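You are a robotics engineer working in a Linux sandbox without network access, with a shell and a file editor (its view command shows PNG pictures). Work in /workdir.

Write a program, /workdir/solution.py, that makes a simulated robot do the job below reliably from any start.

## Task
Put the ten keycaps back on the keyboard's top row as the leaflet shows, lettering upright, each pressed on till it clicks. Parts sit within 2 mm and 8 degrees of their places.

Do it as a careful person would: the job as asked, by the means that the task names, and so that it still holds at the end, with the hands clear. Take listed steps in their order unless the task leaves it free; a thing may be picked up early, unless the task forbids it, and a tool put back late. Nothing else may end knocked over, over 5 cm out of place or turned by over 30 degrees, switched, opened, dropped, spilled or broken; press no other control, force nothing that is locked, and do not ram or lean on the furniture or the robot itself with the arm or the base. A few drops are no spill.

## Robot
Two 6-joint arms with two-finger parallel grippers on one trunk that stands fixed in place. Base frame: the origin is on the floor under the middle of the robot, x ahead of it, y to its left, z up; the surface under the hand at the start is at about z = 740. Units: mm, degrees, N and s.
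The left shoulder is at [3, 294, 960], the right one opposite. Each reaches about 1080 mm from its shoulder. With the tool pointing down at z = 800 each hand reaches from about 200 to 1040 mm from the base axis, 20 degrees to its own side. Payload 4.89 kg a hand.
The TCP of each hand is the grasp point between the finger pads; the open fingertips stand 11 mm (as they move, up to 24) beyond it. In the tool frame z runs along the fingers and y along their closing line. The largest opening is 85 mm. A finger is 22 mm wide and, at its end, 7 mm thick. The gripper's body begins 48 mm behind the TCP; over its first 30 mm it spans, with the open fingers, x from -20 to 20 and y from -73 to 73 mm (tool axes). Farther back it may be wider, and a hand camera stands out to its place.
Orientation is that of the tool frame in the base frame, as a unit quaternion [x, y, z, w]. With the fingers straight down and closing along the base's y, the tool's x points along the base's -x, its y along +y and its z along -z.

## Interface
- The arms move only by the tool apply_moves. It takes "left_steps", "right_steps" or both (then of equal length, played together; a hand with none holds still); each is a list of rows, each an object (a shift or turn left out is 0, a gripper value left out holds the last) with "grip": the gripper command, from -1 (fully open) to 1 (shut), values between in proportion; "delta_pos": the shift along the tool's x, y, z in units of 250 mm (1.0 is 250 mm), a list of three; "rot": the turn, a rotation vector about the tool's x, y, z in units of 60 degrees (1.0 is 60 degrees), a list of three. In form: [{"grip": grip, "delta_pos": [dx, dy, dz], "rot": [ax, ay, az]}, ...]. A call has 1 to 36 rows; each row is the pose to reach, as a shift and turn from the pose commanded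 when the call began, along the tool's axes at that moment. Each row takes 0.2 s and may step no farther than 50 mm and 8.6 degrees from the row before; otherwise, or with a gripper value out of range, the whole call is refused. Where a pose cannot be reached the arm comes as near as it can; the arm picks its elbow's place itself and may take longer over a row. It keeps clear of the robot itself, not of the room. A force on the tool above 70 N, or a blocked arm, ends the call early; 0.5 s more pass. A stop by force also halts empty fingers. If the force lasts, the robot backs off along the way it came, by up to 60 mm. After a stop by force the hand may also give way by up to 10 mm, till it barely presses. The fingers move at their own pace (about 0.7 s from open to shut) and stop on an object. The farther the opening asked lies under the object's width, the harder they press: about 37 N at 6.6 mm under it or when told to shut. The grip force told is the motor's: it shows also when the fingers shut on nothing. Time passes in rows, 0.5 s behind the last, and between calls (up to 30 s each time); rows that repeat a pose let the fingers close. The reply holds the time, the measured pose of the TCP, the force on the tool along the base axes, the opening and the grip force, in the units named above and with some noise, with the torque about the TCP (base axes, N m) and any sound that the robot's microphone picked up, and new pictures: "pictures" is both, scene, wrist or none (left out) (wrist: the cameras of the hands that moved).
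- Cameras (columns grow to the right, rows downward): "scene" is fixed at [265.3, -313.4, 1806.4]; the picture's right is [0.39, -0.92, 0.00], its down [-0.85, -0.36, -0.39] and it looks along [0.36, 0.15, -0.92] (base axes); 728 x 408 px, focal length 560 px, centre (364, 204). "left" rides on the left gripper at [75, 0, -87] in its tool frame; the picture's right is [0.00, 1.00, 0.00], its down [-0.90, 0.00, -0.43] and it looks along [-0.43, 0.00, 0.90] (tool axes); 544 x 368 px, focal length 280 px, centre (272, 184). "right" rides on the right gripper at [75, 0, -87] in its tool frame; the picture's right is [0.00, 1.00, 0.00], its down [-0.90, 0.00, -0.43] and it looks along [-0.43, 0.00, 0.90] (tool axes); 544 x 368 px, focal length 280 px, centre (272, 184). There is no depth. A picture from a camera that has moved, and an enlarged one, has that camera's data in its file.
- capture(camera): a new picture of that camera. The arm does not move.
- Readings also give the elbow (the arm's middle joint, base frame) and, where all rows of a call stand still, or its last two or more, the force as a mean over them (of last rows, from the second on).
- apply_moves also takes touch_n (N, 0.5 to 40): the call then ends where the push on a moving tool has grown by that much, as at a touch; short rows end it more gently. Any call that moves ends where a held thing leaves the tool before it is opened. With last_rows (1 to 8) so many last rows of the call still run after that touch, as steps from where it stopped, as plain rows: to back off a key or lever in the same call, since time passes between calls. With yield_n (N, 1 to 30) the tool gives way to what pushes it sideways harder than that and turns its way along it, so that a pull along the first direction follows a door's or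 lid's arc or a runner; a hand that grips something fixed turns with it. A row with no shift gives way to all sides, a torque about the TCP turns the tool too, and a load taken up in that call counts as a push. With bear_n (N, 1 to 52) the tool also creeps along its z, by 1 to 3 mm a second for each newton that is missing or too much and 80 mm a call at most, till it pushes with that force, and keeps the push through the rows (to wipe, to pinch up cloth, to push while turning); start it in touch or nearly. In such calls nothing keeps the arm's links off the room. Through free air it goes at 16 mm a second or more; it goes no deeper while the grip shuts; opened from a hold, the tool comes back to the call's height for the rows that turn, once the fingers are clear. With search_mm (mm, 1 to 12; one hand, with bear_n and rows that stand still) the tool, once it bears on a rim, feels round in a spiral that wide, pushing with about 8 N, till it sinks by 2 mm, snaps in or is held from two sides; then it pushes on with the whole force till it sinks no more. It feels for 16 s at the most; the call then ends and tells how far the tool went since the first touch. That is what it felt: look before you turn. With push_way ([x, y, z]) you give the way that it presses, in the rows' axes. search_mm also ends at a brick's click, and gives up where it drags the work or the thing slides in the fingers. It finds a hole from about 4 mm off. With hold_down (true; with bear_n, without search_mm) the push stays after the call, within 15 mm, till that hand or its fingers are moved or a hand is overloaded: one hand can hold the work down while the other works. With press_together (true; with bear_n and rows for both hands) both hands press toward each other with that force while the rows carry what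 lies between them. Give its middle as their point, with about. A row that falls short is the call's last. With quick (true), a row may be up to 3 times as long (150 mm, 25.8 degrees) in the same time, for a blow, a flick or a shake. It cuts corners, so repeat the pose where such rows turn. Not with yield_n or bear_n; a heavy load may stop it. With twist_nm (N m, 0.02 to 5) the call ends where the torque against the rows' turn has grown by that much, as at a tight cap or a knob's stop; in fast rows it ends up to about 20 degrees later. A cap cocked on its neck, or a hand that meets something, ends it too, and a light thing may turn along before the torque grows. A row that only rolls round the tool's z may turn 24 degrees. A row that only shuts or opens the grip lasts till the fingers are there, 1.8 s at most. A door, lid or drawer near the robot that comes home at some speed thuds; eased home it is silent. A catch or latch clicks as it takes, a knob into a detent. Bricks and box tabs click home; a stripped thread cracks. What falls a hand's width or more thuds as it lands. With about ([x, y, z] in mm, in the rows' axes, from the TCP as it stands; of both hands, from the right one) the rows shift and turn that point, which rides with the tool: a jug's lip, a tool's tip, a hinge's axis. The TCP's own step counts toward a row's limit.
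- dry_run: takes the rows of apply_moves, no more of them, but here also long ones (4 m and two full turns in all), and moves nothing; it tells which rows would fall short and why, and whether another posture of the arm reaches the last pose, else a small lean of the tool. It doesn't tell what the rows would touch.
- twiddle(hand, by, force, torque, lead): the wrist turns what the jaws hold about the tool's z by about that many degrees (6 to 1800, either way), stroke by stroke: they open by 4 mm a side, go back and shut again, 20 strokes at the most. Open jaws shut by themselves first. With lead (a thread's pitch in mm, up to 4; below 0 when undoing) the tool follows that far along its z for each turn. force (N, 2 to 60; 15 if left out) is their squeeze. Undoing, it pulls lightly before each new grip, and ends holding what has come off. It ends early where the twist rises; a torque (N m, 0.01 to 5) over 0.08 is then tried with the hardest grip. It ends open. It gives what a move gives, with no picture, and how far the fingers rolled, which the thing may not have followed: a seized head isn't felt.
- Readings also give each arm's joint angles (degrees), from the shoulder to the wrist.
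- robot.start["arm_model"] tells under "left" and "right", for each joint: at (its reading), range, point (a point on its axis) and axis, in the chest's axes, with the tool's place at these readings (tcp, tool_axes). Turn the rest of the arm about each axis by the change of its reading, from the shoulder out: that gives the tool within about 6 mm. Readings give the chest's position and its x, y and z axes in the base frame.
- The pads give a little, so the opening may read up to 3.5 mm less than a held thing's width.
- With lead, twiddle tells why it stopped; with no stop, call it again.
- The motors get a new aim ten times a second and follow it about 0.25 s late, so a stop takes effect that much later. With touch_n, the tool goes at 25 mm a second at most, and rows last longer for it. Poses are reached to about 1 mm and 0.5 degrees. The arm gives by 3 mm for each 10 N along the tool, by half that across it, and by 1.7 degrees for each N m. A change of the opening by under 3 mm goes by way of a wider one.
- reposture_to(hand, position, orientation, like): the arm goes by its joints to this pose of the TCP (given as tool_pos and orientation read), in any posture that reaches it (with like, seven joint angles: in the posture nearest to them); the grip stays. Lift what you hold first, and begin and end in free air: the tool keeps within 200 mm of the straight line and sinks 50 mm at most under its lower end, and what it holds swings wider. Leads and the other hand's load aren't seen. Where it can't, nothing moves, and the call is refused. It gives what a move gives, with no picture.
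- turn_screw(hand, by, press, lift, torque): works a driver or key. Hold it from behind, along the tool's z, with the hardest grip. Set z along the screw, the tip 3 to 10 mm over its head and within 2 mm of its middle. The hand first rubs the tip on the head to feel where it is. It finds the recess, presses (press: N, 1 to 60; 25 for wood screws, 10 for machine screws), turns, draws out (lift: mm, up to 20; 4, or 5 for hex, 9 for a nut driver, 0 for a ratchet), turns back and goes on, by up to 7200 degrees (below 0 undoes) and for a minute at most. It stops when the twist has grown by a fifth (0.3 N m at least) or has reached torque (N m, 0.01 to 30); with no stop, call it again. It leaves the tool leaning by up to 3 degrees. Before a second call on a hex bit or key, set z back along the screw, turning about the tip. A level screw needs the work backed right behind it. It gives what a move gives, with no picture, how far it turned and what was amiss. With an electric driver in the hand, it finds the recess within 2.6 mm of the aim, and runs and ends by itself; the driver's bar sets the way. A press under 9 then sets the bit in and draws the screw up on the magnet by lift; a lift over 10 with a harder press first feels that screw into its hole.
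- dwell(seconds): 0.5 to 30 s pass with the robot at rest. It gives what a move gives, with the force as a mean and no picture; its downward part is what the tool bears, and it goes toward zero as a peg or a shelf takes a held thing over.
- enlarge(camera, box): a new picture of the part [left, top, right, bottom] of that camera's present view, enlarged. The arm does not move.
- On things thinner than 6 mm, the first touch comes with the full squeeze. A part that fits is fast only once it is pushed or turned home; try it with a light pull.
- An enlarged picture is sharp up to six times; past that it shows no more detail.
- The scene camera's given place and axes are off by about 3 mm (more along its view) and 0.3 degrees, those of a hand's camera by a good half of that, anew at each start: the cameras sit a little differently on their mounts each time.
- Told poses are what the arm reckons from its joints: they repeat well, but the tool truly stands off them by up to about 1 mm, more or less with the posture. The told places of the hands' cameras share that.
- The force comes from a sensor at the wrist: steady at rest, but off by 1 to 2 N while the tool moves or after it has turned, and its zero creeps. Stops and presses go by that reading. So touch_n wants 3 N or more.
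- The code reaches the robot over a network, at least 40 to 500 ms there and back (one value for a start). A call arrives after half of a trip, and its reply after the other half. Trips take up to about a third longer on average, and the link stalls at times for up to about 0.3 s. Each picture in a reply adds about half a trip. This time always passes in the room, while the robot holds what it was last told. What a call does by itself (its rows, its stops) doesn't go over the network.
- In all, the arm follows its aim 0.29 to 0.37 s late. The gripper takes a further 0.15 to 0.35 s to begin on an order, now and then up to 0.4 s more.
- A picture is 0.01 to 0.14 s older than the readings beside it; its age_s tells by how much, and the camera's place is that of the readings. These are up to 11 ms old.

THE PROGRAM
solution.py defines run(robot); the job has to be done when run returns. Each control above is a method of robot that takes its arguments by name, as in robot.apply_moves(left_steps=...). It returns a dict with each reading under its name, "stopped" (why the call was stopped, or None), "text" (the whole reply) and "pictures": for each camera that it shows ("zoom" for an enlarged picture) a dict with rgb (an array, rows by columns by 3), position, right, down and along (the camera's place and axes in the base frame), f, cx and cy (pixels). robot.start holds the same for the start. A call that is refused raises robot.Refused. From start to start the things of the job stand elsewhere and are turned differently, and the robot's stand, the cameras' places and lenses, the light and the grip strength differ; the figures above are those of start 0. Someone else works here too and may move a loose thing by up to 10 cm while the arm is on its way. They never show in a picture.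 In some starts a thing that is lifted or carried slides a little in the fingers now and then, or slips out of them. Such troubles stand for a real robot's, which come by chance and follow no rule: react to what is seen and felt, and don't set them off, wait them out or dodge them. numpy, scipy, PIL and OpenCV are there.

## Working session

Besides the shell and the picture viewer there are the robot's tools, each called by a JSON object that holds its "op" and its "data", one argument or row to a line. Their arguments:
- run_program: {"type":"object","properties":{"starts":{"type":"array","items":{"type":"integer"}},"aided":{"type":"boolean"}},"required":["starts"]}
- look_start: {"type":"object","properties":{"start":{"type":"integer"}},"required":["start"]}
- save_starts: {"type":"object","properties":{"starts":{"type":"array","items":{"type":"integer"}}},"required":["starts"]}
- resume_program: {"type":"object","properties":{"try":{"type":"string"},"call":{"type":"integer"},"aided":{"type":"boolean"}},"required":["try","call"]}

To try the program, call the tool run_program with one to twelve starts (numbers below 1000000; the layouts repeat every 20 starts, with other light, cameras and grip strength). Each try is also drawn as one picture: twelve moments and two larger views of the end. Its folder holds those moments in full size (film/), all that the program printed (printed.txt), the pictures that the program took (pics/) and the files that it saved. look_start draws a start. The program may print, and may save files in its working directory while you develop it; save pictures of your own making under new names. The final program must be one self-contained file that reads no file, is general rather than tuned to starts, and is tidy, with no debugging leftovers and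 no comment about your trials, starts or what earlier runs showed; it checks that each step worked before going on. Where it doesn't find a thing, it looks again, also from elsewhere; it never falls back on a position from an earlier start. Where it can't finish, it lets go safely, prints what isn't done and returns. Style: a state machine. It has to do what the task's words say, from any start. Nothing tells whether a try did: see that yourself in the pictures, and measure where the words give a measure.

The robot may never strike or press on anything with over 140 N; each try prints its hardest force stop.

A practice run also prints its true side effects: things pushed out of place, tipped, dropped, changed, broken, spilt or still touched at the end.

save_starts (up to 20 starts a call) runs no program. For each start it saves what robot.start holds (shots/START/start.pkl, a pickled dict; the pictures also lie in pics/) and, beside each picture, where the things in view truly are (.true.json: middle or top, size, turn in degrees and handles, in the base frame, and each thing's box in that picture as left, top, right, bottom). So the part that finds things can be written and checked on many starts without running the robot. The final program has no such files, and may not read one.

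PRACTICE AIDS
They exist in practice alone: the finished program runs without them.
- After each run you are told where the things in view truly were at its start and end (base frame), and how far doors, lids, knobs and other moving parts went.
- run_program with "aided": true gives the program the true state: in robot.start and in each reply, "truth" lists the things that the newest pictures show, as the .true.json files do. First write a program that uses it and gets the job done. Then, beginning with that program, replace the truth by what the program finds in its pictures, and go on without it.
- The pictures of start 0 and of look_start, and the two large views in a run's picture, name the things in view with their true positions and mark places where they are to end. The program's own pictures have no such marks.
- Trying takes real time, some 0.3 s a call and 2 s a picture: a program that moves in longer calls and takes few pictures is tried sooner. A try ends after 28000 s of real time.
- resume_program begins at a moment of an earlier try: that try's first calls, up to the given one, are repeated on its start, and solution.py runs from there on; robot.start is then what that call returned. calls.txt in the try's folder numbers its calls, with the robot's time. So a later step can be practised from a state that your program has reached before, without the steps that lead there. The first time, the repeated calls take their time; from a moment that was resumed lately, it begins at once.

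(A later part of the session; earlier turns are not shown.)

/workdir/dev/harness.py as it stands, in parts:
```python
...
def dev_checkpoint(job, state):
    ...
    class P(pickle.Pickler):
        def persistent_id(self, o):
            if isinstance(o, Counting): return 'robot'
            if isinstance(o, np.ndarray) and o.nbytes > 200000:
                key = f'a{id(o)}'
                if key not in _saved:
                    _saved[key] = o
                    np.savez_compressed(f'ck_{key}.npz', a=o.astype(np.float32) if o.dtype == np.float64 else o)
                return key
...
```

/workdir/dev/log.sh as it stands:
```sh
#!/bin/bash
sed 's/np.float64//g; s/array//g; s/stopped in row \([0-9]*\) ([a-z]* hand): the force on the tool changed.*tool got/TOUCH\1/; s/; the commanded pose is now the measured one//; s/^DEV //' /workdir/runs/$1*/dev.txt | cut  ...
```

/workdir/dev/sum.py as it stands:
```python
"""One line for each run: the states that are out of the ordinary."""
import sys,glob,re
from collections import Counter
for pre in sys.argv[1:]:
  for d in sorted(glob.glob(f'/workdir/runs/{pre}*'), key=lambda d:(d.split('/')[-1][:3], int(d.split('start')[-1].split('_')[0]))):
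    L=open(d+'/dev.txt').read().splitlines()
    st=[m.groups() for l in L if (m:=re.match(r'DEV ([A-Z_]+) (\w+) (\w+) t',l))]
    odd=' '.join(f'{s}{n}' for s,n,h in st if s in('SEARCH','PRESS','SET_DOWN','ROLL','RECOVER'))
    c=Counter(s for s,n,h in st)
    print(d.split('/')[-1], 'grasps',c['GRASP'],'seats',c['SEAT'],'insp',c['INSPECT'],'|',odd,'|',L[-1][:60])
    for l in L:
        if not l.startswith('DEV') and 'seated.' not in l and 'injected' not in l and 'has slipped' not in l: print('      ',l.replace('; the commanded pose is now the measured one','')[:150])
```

{"op": "run_program", "data": {
  "starts": [104,105,106,107,108,110,111,112]
}}

```text
start 104: the program ran to its end; ended at 549 s after 367 calls; force stops 0; side effects: none; picture: runs/023_start104/film.png
truly, at the start (base frame, mm): function one keycap middle [457.0, 54.0, 745.0], turned 79.0 degrees; function two keycap middle [735.0, -133.0, 745.0], turned 22.0 degrees; function three keycap middle [487.0, -114.0, 745.0], turned 44.0 degrees; function four keycap middle [504.0, -70.0, 745.0], turned 124.0 degrees; function five keycap middle [761.0, 71.0, 745.0], turned -155.0 degrees; function six keycap middle [663.0, 259.0, 749.0], turned -81.0 degrees; function seven keycap middle [480.0, 142.0, 745.0], turned 52.0 degrees; function eight keycap middle [357.0, -100.0, 745.0], turned 3.0 degrees; function nine keycap middle [683.0, -329.0, 749.0], turned 108.0 degrees; function ten keycap middle [829.0, 264.0, 745.0], turned 101.0 degrees; black keycap tray middle [598.0, 283.0, 744.0], turned -71.0 degrees; grey keycap tray middle [633.0, -325.0, 744.0], turned -86.0 degrees; metal keyboard middle [630.0, -15.0, 755.0], turned -90.0 degrees; leaflet middle [906.0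, -49.0, 873.0], turned -90.0 degrees
truly, at the end (base frame, mm): function one keycap middle [682.0, 80.0, 765.0], turned -89.0 degrees; function two keycap middle [682.0, 61.0, 765.0], turned -90.0 degrees; function three keycap middle [682.0, 42.0, 765.0], turned -90.0 degrees; function four keycap middle [682.0, 23.0, 765.0], turned -90.0 degrees; function five keycap middle [682.0, -5.0, 765.0], turned -90.0 degrees; function six keycap middle [682.0, -24.0, 765.0], turned -90.0 degrees; function seven keycap middle [682.0, -43.0, 765.0], turned -90.0 degrees; function eight keycap middle [682.0, -63.0, 765.0], turned -90.0 degrees; function nine keycap middle [682.0, -91.0, 765.0], turned -90.0 degrees; function ten keycap middle [682.0, -110.0, 765.0], turned -90.0 degrees; black keycap tray middle [598.0, 283.0, 744.0], turned -71.0 degrees; grey keycap tray middle [633.0, -325.0, 744.0], turned -86.0 degrees
All ten keycaps are seated.

start 105: the program ran to its end; ended at 590 s after 383 calls; force stops 0; side effects: none; picture: runs/023_start105/film.png
truly, at the start (base frame, mm): function one keycap middle [436.0, 167.0, 745.0], turned -70.0 degrees; function two keycap middle [495.0, -472.0, 745.0], turned -9.0 degrees; function three keycap middle [786.0, -105.0, 745.0], turned -107.0 degrees; function four keycap middle [743.0, -353.0, 745.0], turned 85.0 degrees; function five keycap middle [571.0, -507.0, 745.0], turned -169.0 degrees; function six keycap middle [661.0, 204.0, 749.0], turned -14.0 degrees; function seven keycap middle [624.0, 232.0, 749.0], turned -121.0 degrees; function eight keycap middle [385.0, -189.0, 745.0], turned -2.0 degrees; function nine keycap middle [633.0, -454.0, 745.0], turned 10.0 degrees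; function ten keycap middle [728.0, 190.0, 749.0], turned 88.0 degrees; grey keycap tray middle [615.0, -337.0, 744.0], turned -90.0 degrees; latte mug middle [940.0, -475.0, 807.0], turned -60.0 degrees; metal keyboard middle [630.0, -65.0, 755.0], turned -90.0 degrees; black keycap tray middle [666.0, 241.0, 744.0], turned -73.0 degrees; leaflet middle [923.0, -105.0, 873.0], turned -91.0 degrees
truly, at the end (base frame, mm): function one keycap middle [682.0, 30.0, 765.0], turned -90.0 degrees; function two keycap middle [682.0, 11.0, 765.0], turned -90.0 degrees; function three keycap middle [682.0, -8.0, 765.0], turned -90.0 degrees; function four keycap middle [682.0, -27.0, 765.0], turned -90.0 degrees; function five keycap middle [682.0, -56.0, 765.0], turned -90.0 degrees; function six keycap middle [682.0, -75.0, 765.0], turned -90.0 degrees; function seven keycap middle [682.0, -94.0, 765.0], turned -90.0 degrees; function eight keycap middle [682.0, -113.0, 765.0], turned -90.0 degrees; function nine keycap middle [682.0, -141.0, 765.0], turned -91.0 degrees; function ten keycap middle [682.0, -160.0, 765.0], turned -90.0 degrees; grey keycap tray middle [615.0, -337.0, 744.0], turned -90.0 degrees; black keycap tray middle [666.0, 241.0, 744.0], turned -73.0 degrees; metal keyboard middle [629.0, -65.0, 755.0], turned -90.0 degrees
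All ten keycaps are seated.

start 106: the program ran to its end; ended at 532 s after 363 calls; force stops 0; side effects: none; picture: runs/023_start106/film.png
truly, at the start (base frame, mm): function one keycap middle [452.0, 63.0, 745.0], turned -27.0 degrees; function two keycap middle [742.0, -149.0, 745.0], turned -38.0 degrees; function three keycap middle [746.0, -298.0, 745.0], turned 127.0 degrees; function four keycap middle [518.0, -59.0, 745.0], turned -174.0 degrees; function five keycap middle [411.0, -147.0, 745.0], turned 145.0 degrees; function six keycap middle [550.0, 437.0, 745.0], turned 79.0 degrees; function seven keycap middle [673.0, 460.0, 745.0], turned -129.0 degrees; function eight keycap middle [739.0, -193.0, 745.0], turned 27.0 degrees; function nine keycap middle [698.0, -145.0, 745.0], turned -21.0 degrees; function ten keycap middle [764.0, 190.0, 745.0], turned -174.0 degrees; grey keycap tray middle [601.0, -238.0, 744.0], turned -89.0 degrees; black keycap tray middle [615.0, 307.0, 744.0], turned -90.0 degrees; metal keyboard middle [630.0, 35.0, 755.0], turned -90.0 degrees; leaflet middle [906.0, -28.0, 873.0], turned -91.0 degrees; latte mug middle [940.0, -375.0, 807.0], turned -60.0 degrees
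truly, at the end (base frame, mm): function one keycap middle [683.0, 130.0, 765.0], turned -90.0 degrees; function two keycap middle [683.0, 111.0, 765.0], turned -90.0 degrees; function three keycap middle [683.0, 92.0, 765.0], turned -91.0 degrees; function four keycap middle [683.0, 73.0, 765.0], turned -91.0 degrees; function five keycap middle [683.0, 44.0, 765.0], turned -90.0 degrees; function six keycap middle [683.0, 25.0, 765.0], turned -90.0 degrees; function seven keycap middle [683.0, 6.0, 765.0], turned -90.0 degrees; function eight keycap middle [683.0, -13.0, 765.0], turned -91.0 degrees; function nine keycap middle [683.0, -41.0, 765.0], turned -90.0 degrees; function ten keycap middle [683.0, -60.0, 765.0], turned -90.0 degrees; grey keycap tray middle [601.0, -238.0, 744.0], turned -89.0 degrees; black keycap tray middle [615.0, 307.0, 744.0], turned -90.0 degrees
All ten keycaps are seated.

start 107: the program ran to its end; ended at 652 s after 382 calls; force stops 0; side effects: none; picture: runs/023_start107/film.png
truly, at the start (base frame, mm): function one keycap middle [711.0, 282.0, 749.0], turned -116.0 degrees; function two keycap middle [734.0, -45.0, 745.0], turned 81.0 degrees; function three keycap middle [806.0, -413.0, 745.0], turned -67.0 degrees; function four keycap middle [413.0, -179.0, 745.0], turned 3.0 degrees; function five keycap middle [546.0, -405.0, 749.0], turned -50.0 degrees; function six keycap middle [746.0, 222.0, 749.0], turned -6.0 degrees; function seven keycap middle [790.0, 108.0, 745.0], turned 122.0 degrees; function eight keycap middle [519.0, -171.0, 745.0], turned 12.0 degrees; function nine keycap middle [436.0, 21.0, 745.0], turned 38.0 degrees; function ten keycap middle [498.0, -112.0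, 745.0], turned 62.0 degrees; metal keyboard middle [630.0, -65.0, 755.0], turned -90.0 degrees; grey keycap tray middle [522.0, -357.0, 744.0], turned -78.0 degrees; black keycap tray middle [695.0, 236.0, 744.0], turned -99.0 degrees; leaflet middle [894.0, -164.0, 873.0], turned -88.0 degrees; latte mug middle [940.0, -475.0, 807.0], turned -60.0 degrees
truly, at the end (base frame, mm): function one keycap middle [681.0, 30.0, 765.0], turned -90.0 degrees; function two keycap middle [681.0, 11.0, 765.0], turned -90.0 degrees; function three keycap middle [681.0, -8.0, 765.0], turned -90.0 degrees; function four keycap middle [682.0, -27.0, 765.0], turned -90.0 degrees; function five keycap middle [682.0, -55.0, 765.0], turned -90.0 degrees; function six keycap middle [682.0, -74.0, 765.0], turned -90.0 degrees; function seven keycap middle [682.0, -93.0, 765.0], turned -90.0 degrees; function eight keycap middle [682.0, -113.0, 765.0], turned -90.0 degrees; function nine keycap middle [682.0, -141.0, 765.0], turned -90.0 degrees; function ten keycap middle [682.0, -160.0, 765.0], turned -90.0 degrees; grey keycap tray middle [522.0, -357.0, 744.0], turned -78.0 degrees; black keycap tray middle [695.0, 236.0, 744.0], turned -99.0 degrees; metal keyboard middle [629.0, -65.0, 755.0], turned -90.0 degrees
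All ten keycaps are seated.

start 108: the program ran to its end; ended at 686 s after 366 calls; force stops 0; side effects: none; picture: runs/023_start108/film.png
truly, at the start (base frame, mm): function one keycap middle [862.0, 171.0, 745.0], turned -107.0 degrees; function two keycap middle [875.0, -257.0, 745.0], turned 65.0 degrees; function three keycap middle [835.0, -50.0, 745.0], turned 35.0 degrees; function four keycap middle [702.0, -284.0, 749.0], turned 144.0 degrees; function five keycap middle [742.0, -369.0, 745.0], turned 134.0 degrees; function six keycap middle [774.0, 392.0, 745.0], turned 102.0 degrees; function seven keycap middle [817.0, 242.0, 745.0], turned 20.0 degrees; function eight keycap middle [859.0, -160.0, 745.0], turned -54.0 degrees; function nine keycap middle [583.0, 76.0, 745.0], turned -75.0 degrees; function ten keycap middle [583.0, 248.0, 749.0], turned -120.0 degrees; black keycap tray middle [635.0, 306.0, 744.0], turned -97.0 degrees; grey keycap tray middle [701.0, -226.0, 744.0], turned -95.0 degrees; metal keyboard middle [730.0, 35.0, 755.0], turned -90.0 degrees
truly, at the end (base frame, mm): function one keycap middle [782.0, 130.0, 765.0], turned -90.0 degrees; function two keycap middle [782.0, 111.0, 765.0], turned -90.0 degrees; function three keycap middle [782.0, 92.0, 765.0], turned -90.0 degrees; function four keycap middle [782.0, 73.0, 765.0], turned -89.0 degrees; function five keycap middle [782.0, 44.0, 765.0], turned -90.0 degrees; function six keycap middle [782.0, 25.0, 765.0], turned -90.0 degrees; function seven keycap middle [782.0, 6.0, 765.0], turned -90.0 degrees; function eight keycap middle [782.0, -13.0, 765.0], turned -90.0 degrees; function nine keycap middle [782.0, -41.0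, 765.0], turned -90.0 degrees; function ten keycap middle [782.0, -60.0, 765.0], turned -90.0 degrees; black keycap tray middle [635.0, 306.0, 744.0], turned -97.0 degrees; grey keycap tray middle [701.0, -226.0, 744.0], turned -95.0 degrees
All ten keycaps are seated.

start 110: the program ran to its end; ended at 539 s after 334 calls; force stops 0; side effects: none; picture: runs/023_start110/film.png
truly, at the start (base frame, mm): function one keycap middle [531.0, 49.0, 745.0], turned 48.0 degrees; function two keycap middle [580.0, -110.0, 745.0], turned 146.0 degrees; function three keycap middle [552.0, -59.0, 745.0], turned 62.0 degrees; function four keycap middle [872.0, -287.0, 745.0], turned -149.0 degrees; function five keycap middle [800.0, -274.0, 745.0], turned 18.0 degrees; function six keycap middle [558.0, 107.0, 745.0], turned -117.0 degrees; function seven keycap middle [706.0, 192.0, 749.0], turned -50.0 degrees; function eight keycap middle [525.0, -411.0, 745.0], turned -39.0 degrees; function nine keycap middle [717.0, -431.0, 745.0], turned -18.0 degrees; function ten keycap middle [542.0, 190.0, 745.0], turned 84.0 degrees; grey keycap tray middle [665.0, -287.0, 744.0], turned -90.0 degrees; metal keyboard middle [680.0, -15.0, 755.0], turned -90.0 degrees; black keycap tray middle [669.0, 248.0, 744.0], turned -93.0 degrees; leaflet middle [896.0, 9.0, 873.0], turned -87.0 degrees
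truly, at the end (base frame, mm): function one keycap middle [733.0, 80.0, 765.0], turned -90.0 degrees; function two keycap middle [732.0, 61.0, 765.0], turned -90.0 degrees; function three keycap middle [732.0, 42.0, 765.0], turned -90.0 degrees; function four keycap middle [732.0, 23.0, 765.0], turned -90.0 degrees; function five keycap middle [732.0, -6.0, 765.0], turned -90.0 degrees; function six keycap middle [732.0, -25.0, 765.0], turned -90.0 degrees; function seven keycap middle [732.0, -44.0, 765.0], turned -90.0 degrees; function eight keycap middle [732.0, -63.0, 765.0], turned -90.0 degrees; function nine keycap middle [732.0, -91.0, 765.0], turned -90.0 degrees; function ten keycap middle [732.0, -110.0, 765.0], turned -90.0 degrees; grey keycap tray middle [665.0, -287.0, 744.0], turned -90.0 degrees; black keycap tray middle [669.0, 248.0, 744.0], turned -93.0 degrees
All ten keycaps are seated.

start 111: the program ran to its end; ended at 698 s after 376 calls; force stops 0; side effects: none; picture: runs/023_start111/film.png
truly, at the start (base frame, mm): function one keycap middle [567.0, -30.0, 745.0], turned 109.0 degrees; function two keycap middle [516.0, -230.0, 745.0], turned -23.0 degrees; function three keycap middle [907.0, -464.0, 745.0], turned -29.0 degrees; function four keycap middle [693.0, -376.0, 749.0], turned 149.0 degrees; function five keycap middle [719.0, -508.0, 745.0], turned -72.0 degrees; function six keycap middle [836.0, 154.0, 749.0], turned -133.0 degrees; function seven keycap middle [610.0, 22.0, 745.0], turned 178.0 degrees; function eight keycap middle [847.0, -60.0, 745.0], turned 62.0 degrees; function nine keycap middle [738.0, -557.0, 745.0], turned 149.0 degrees; function ten keycap middle [680.0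, 224.0, 749.0], turned -124.0 degrees; metal keyboard middle [730.0, -115.0, 755.0], turned -90.0 degrees; black keycap tray middle [763.0, 179.0, 744.0], turned -73.0 degrees; grey keycap tray middle [738.0, -382.0, 744.0], turned -92.0 degrees
truly, at the end (base frame, mm): function one keycap middle [782.0, -20.0, 765.0], turned -90.0 degrees; function two keycap middle [782.0, -39.0, 765.0], turned -90.0 degrees; function three keycap middle [782.0, -58.0, 765.0], turned -90.0 degrees; function four keycap middle [782.0, -77.0, 765.0], turned -90.0 degrees; function six keycap middle [782.0, -124.0, 765.0], turned -90.0 degrees; function seven keycap middle [782.0, -143.0, 765.0], turned -90.0 degrees; function ten keycap middle [782.0, -210.0, 765.0], turned -90.0 degrees; grey keycap tray middle [738.0, -382.0, 744.0], turned -92.0 degrees
All ten keycaps are seated.

start 112: the program ran to its end; ended at 657 s after 350 calls; force stops 0; side effects: none; picture: runs/023_start112/film.png
truly, at the start (base frame, mm): function one keycap middle [752.0, 240.0, 745.0], turned 120.0 degrees; function two keycap middle [747.0, -221.0, 745.0], turned 138.0 degrees; function three keycap middle [724.0, -265.0, 745.0], turned -91.0 degrees; function four keycap middle [803.0, -453.0, 745.0], turned 72.0 degrees; function five keycap middle [468.0, -203.0, 745.0], turned -169.0 degrees; function six keycap middle [492.0, 158.0, 745.0], turned -59.0 degrees; function seven keycap middle [420.0, -118.0, 745.0], turned 115.0 degrees; function eight keycap middle [474.0, -133.0, 745.0], turned 55.0 degrees; function nine keycap middle [560.0, -506.0, 745.0], turned 58.0 degrees; function ten keycap middle [502.0, -10.0, 745.0], turned -20.0 degrees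; black keycap tray middle [615.0, 157.0, 744.0], turned -90.0 degrees; grey keycap tray middle [615.0, -387.0, 744.0], turned -90.0 degrees; metal keyboard middle [630.0, -115.0, 755.0], turned -90.0 degrees
truly, at the end (base frame, mm): function one keycap middle [682.0, -20.0, 765.0], turned -90.0 degrees; function two keycap middle [682.0, -39.0, 765.0], turned -90.0 degrees; function three keycap middle [682.0, -58.0, 765.0], turned -90.0 degrees; function four keycap middle [682.0, -77.0, 765.0], turned -90.0 degrees; function five keycap middle [682.0, -106.0, 765.0], turned -90.0 degrees; function six keycap middle [682.0, -125.0, 765.0], turned -90.0 degrees; function seven keycap middle [682.0, -144.0, 765.0], turned -91.0 degrees; function eight keycap middle [682.0, -163.0, 765.0], turned -90.0 degrees; function nine keycap middle [682.0, -191.0, 765.0], turned -91.0 degrees; function ten keycap middle [682.0, -211.0, 765.0], turned -90.0 degrees; grey keycap tray middle [615.0, -387.0, 744.0], turned -90.0 degrees; metal keyboard middle [629.0, -115.0, 755.0], turned -90.0 degrees; black keycap tray middle [615.0, 157.0, 744.0], turned -90.0 degrees
All ten keycaps are seated.
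```

View /workdir/runs/023_start111/film.png

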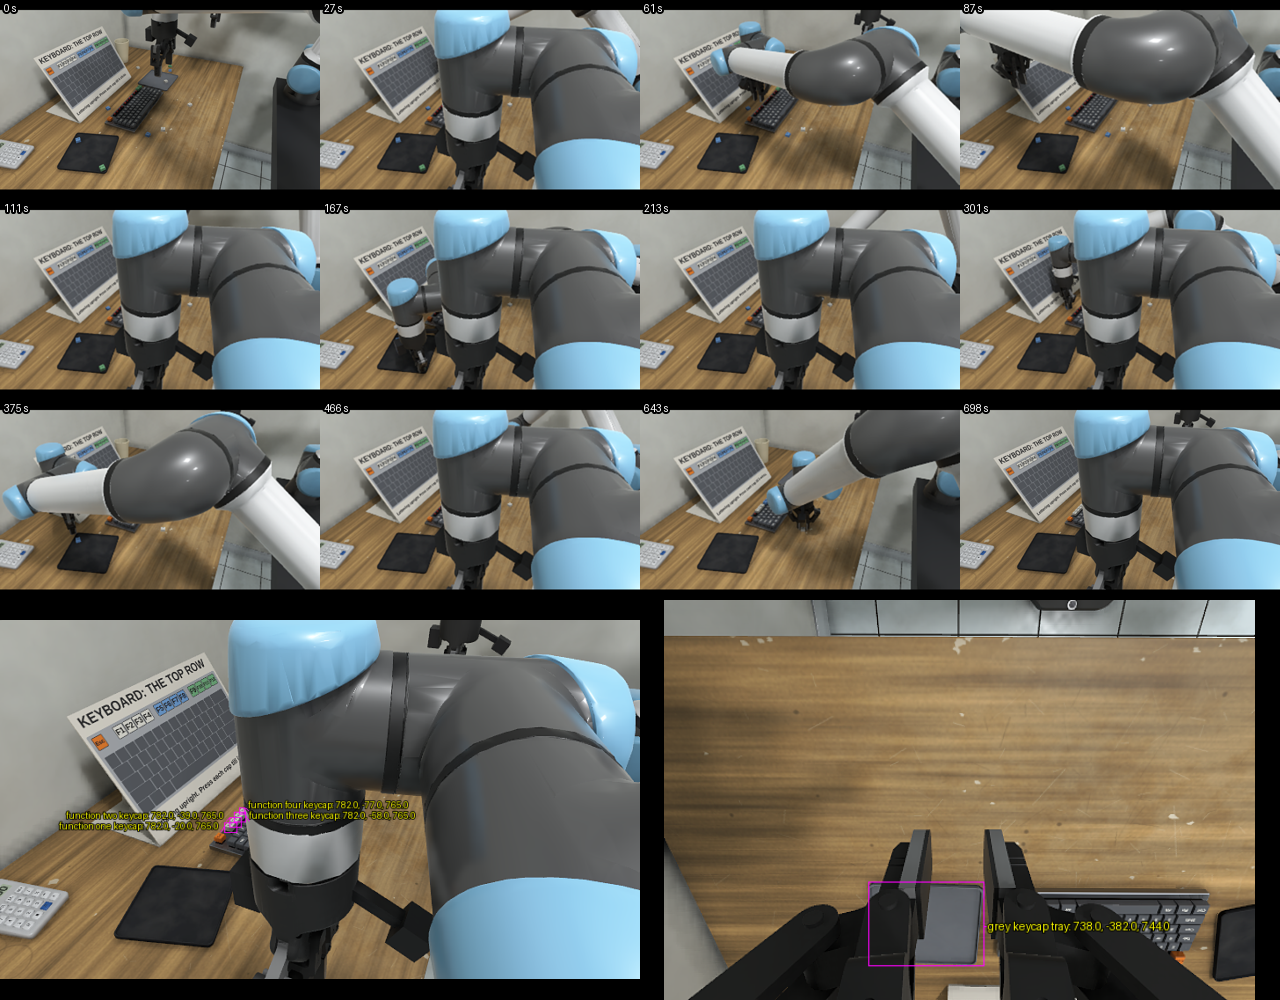

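```bash
cd /workdir; python3 dev/sum.py 023; dev/log.sh 023_start111 | tail -18; grep -h "depth" runs/023*/dev.txt | awk '{print $3}' | sort -n | head -12 | xargs
```

```text
023_start104 grasps 11 seats 10 insp 1 | SEARCH6 | All ten keycaps are seated.
023_start105 grasps 13 seats 10 insp 1 | SET_DOWN10 SEARCH10 SET_DOWN3 | All ten keycaps are seated.
023_start106 grasps 12 seats 10 insp 1 | SET_DOWN9 SEARCH6 | All ten keycaps are seated.
023_start107 grasps 13 seats 10 insp 1 | SEARCH7 SET_DOWN6 SET_DOWN3 | All ten keycaps are seated.
023_start108 grasps 12 seats 10 insp 1 | SEARCH5 SET_DOWN2 | All ten keycaps are seated.
023_start110 grasps 10 seats 10 insp 1 |  | All ten keycaps are seated.
023_start111 grasps 12 seats 10 insp 1 | SET_DOWN10 SET_DOWN6 | All ten keycaps are seated.
023_start112 grasps 11 seats 10 insp 1 | SET_DOWN3 | All ten keycaps are seated.
VERIFY 1 left t 669.6 call 355
  verify [-0.02 -0.4   0.09 -0.17  0.22  0.34] True
F1 is seated.
CHOOSE 1 left t None call 356
INSPECT 1 left t None call 356
  drift [ 0.18 -0.47  0.29]
  inspect 1 [-0.  -0.9  0.7 -1.2  0.3  0.5]
  inspect 2 [-0.1 -0.6 -0.  -0.6 -0.1 -0.3]
  inspect 3 [-0.  -0.8  0.3 -0.5 -0.2 -0.5]
  inspect 4 [ 0.2 -0.6 -0.  -0.5 -0.6 -0.2]
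  inspect 5 [ 0.2  0.2  0.1 -0.2  0.4  0.1]
  inspect 6 [ 0.2  0.1  0.4 -0.3 -0.2  0.1]
  inspect 7 [ 0.1  0.3  0.3 -0.3 -0.2 -0.4]
  inspect 8 [ 0.3  0.4  0.   0.1 -0.2 -0.2]
  inspect 9 [ 0.  -0.2  0.5 -0.3  0.3  0.1]
  inspect 10 [-0.2  0.1  0.3  0.4  0.6  0. ]
FINISH 1 right t None call 375
All ten keycaps are seated.
2.1 3.4 4.0 6.2 6.7 6.8 6.8 7.0 7.0 7.2 7.3 7.3
```

```bash
cd /workdir && for r in runs/023*; do grep -H -B4 -A9 -E "depth (2|3|4)\." $r/dev.txt | sed 's/np.float64//g; s/array//g; s/stopped in row \([0-9]*\) ([a-z]* hand): the force on the tool changed.*tool got/TOUCH\1/; s/; the commanded pose is now the measured one//; s/runs.023_//; s/.dev.txt.DEV//' | cut -c1-170; done
```

```text
start105   cap (10, ([728.8, 190.1, 752.9]), 87.6, 1.2, 0.997, 18.0, ([-1.1, -0.6,  0.7, -0.1, -0.4, -0.2]))
start105   grasps [(88, 0, 6.1), (88, 0, 6.7), (88, 0, 7.1), (88, 0, 8.1), (-2, 0, 8.5), (-92, 0, 8.7)]
start105 GRASP 10 left t None call 100
start105    left 122.7 [728.5 184.8 773.1] [-0.2, -0.4, -0.1] 22.8 TOUCH14 None
start105   depth 3.4 tip [728.2 184.8 749.8] 87 0 [0.0, -0.4, -0.4]
start105   gap 16.8 35.8 [-0.1, -0.1, -0.2]
start105 SET_DOWN 10 left t 127.1 call 106
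start105   skim [26, 26, 26, 31, 31, 31, 31, 30, 26, 26, 26, 31, 39, 47, 47, 47, 47, 47, 47, 39, 31, 26, 26, 26, 26, 26, 26, 26]
start105    left 142.2 [480.6 -65.2 769.9] [0.2, 0.3, 0.6] 16.8 TOUCH4 None
start105 CHOOSE 10 left t 145.7 call 113
start105   grasps [(90, 0, 0.3), (90, 0, 0.9), (90, 0, 1.3), (90, 0, 2.3), (0, 0, 2.5), (-90, 0, 2.9)]
start105 APPROACH 10 right t None call 115
start105   cap (10, ([481.3, -60.5, 750. ]), 89.9, 0.5, 0.998, 18.0, ([-0.6, -0.3, -0. , -0.4,  0.3,  0.1]))
start105   grasps [(90, 0, 0.4), (90, 0, 1.0), (90, 0, 1.4), (90, 0, 2.4), (0, 0, 2.6), (-90, 0, 3.0)]
start106   cap (9, ([ 697.2, -144.3,  750.1]), -20.6, 0.2, 0.999, 18.0, ([ 1.2,  0. ,  0.4, -0.7,  0.3,  0.3]))
start106   grasps [(-21, 0, 3.4), (-21, 0, 3.5), (69, 0, 5.0), (69, 0, 7.4), (-21, 0, 9.9), (-90, 0, 10.0)]
start106 GRASP 9 right t None call 121
start106    right 152.7 [ 701.7 -145.5  771.3] [0.0, -0.7, -0.4] 22.1 TOUCH10 None
start106   depth 2.1 tip [ 701.6 -145.5  748. ] -21 0 [-0.8, -0.8, -0.7]
start106 CHOOSE 9 right t 156.9 call 127
start106   grasps [(69, 0, 3.5), (69, 0, 5.0), (69, 0, 7.4), (-111, 0, 7.5), (90, 0, 10.0), (90, 0, 10.6)]
start106 APPROACH 9 right t None call 128
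start106   cap (9, ([ 697.4, -144.5,  749.9]), -20.7, 0.4, 0.999, 18.0, ([ 0.3, -0.1, -0.2, -0.1, -0.2, -0. ]))
start106   grasps [(69, 0, 3.6), (69, 0, 5.1), (-21, 0, 7.5), (69, 0, 7.6), (90, 0, 10.0), (90, 0, 10.6)]
start106 GRASP 9 right t None call 131
start106   depth 8.1 tip [ 697.7 -144.7  741.9] 69 0 [-0.7, -0.6, -0.3]
start106   gap 17.2 45.4 [-0.4, -0.5, -0.2]
start106 SET_DOWN 9 right t 173.4 call 137
start111   cap (10, ([681. , 223.7, 753.5]), -124.3, 0.5, 0.998, 18.0, ([-1.6,  1.7, -0.1,  0.2,  0.1,  0.2]))
start111   grasps [(56, 0, 5.3), (56, 0, 5.9), (56, 0, 6.3), (56, 0, 7.3), (-34, 0, 7.6), (-124, 0, 8.2)]
start111 GRASP 10 right t None call 105
start111    right 167.2 [684.4 227.6 773. ] [-0.1, 0.0, 1.1] 22.0 TOUCH14 None
start111   depth 4.0 tip [684.2 227.8 749.6] 55 0 [-0.2, 0.0, -0.3]
start111   gap 16.7 45.0 [-0.3, 0.2, -0.2]
start111 SET_DOWN 10 right t 172.2 call 111
start111   skim [25, 25, 25, 25, 25, 25, 25, 25, 25, 25, 25, 25, 25, 26, 26, 26, 26, 25, 25, 25, 25, 25, 25, 25, 25, 25]
start111    right 188.5 [ 581.2 -115.3  769.7] [-0.3, 0.3, 0.0] 16.7 TOUCH5 None
start111 CHOOSE 10 right t 192.6 call 118
start111   grasps [(-90, 0, 0.3), (-90, 0, 0.9), (-90, 0, 1.3), (-90, 0, 2.3), (0, 0, 2.5), (90, 0, 2.9)]
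start111 APPROACH 10 right t None call 119
start111   cap (10, ([ 582. , -121.4,  749.4]), -90.1, 0.4, 0.998, 18.0, ([ 0.9,  1. , -0.6, -0.3, -0.3, -0.5]))
start111   grasps [(90, 0, 0.4), (90, 0, 1.0), (90, 0, 1.4), (90, 0, 2.4), (0, 0, 2.6), (-90, 0, 3.0)]
```

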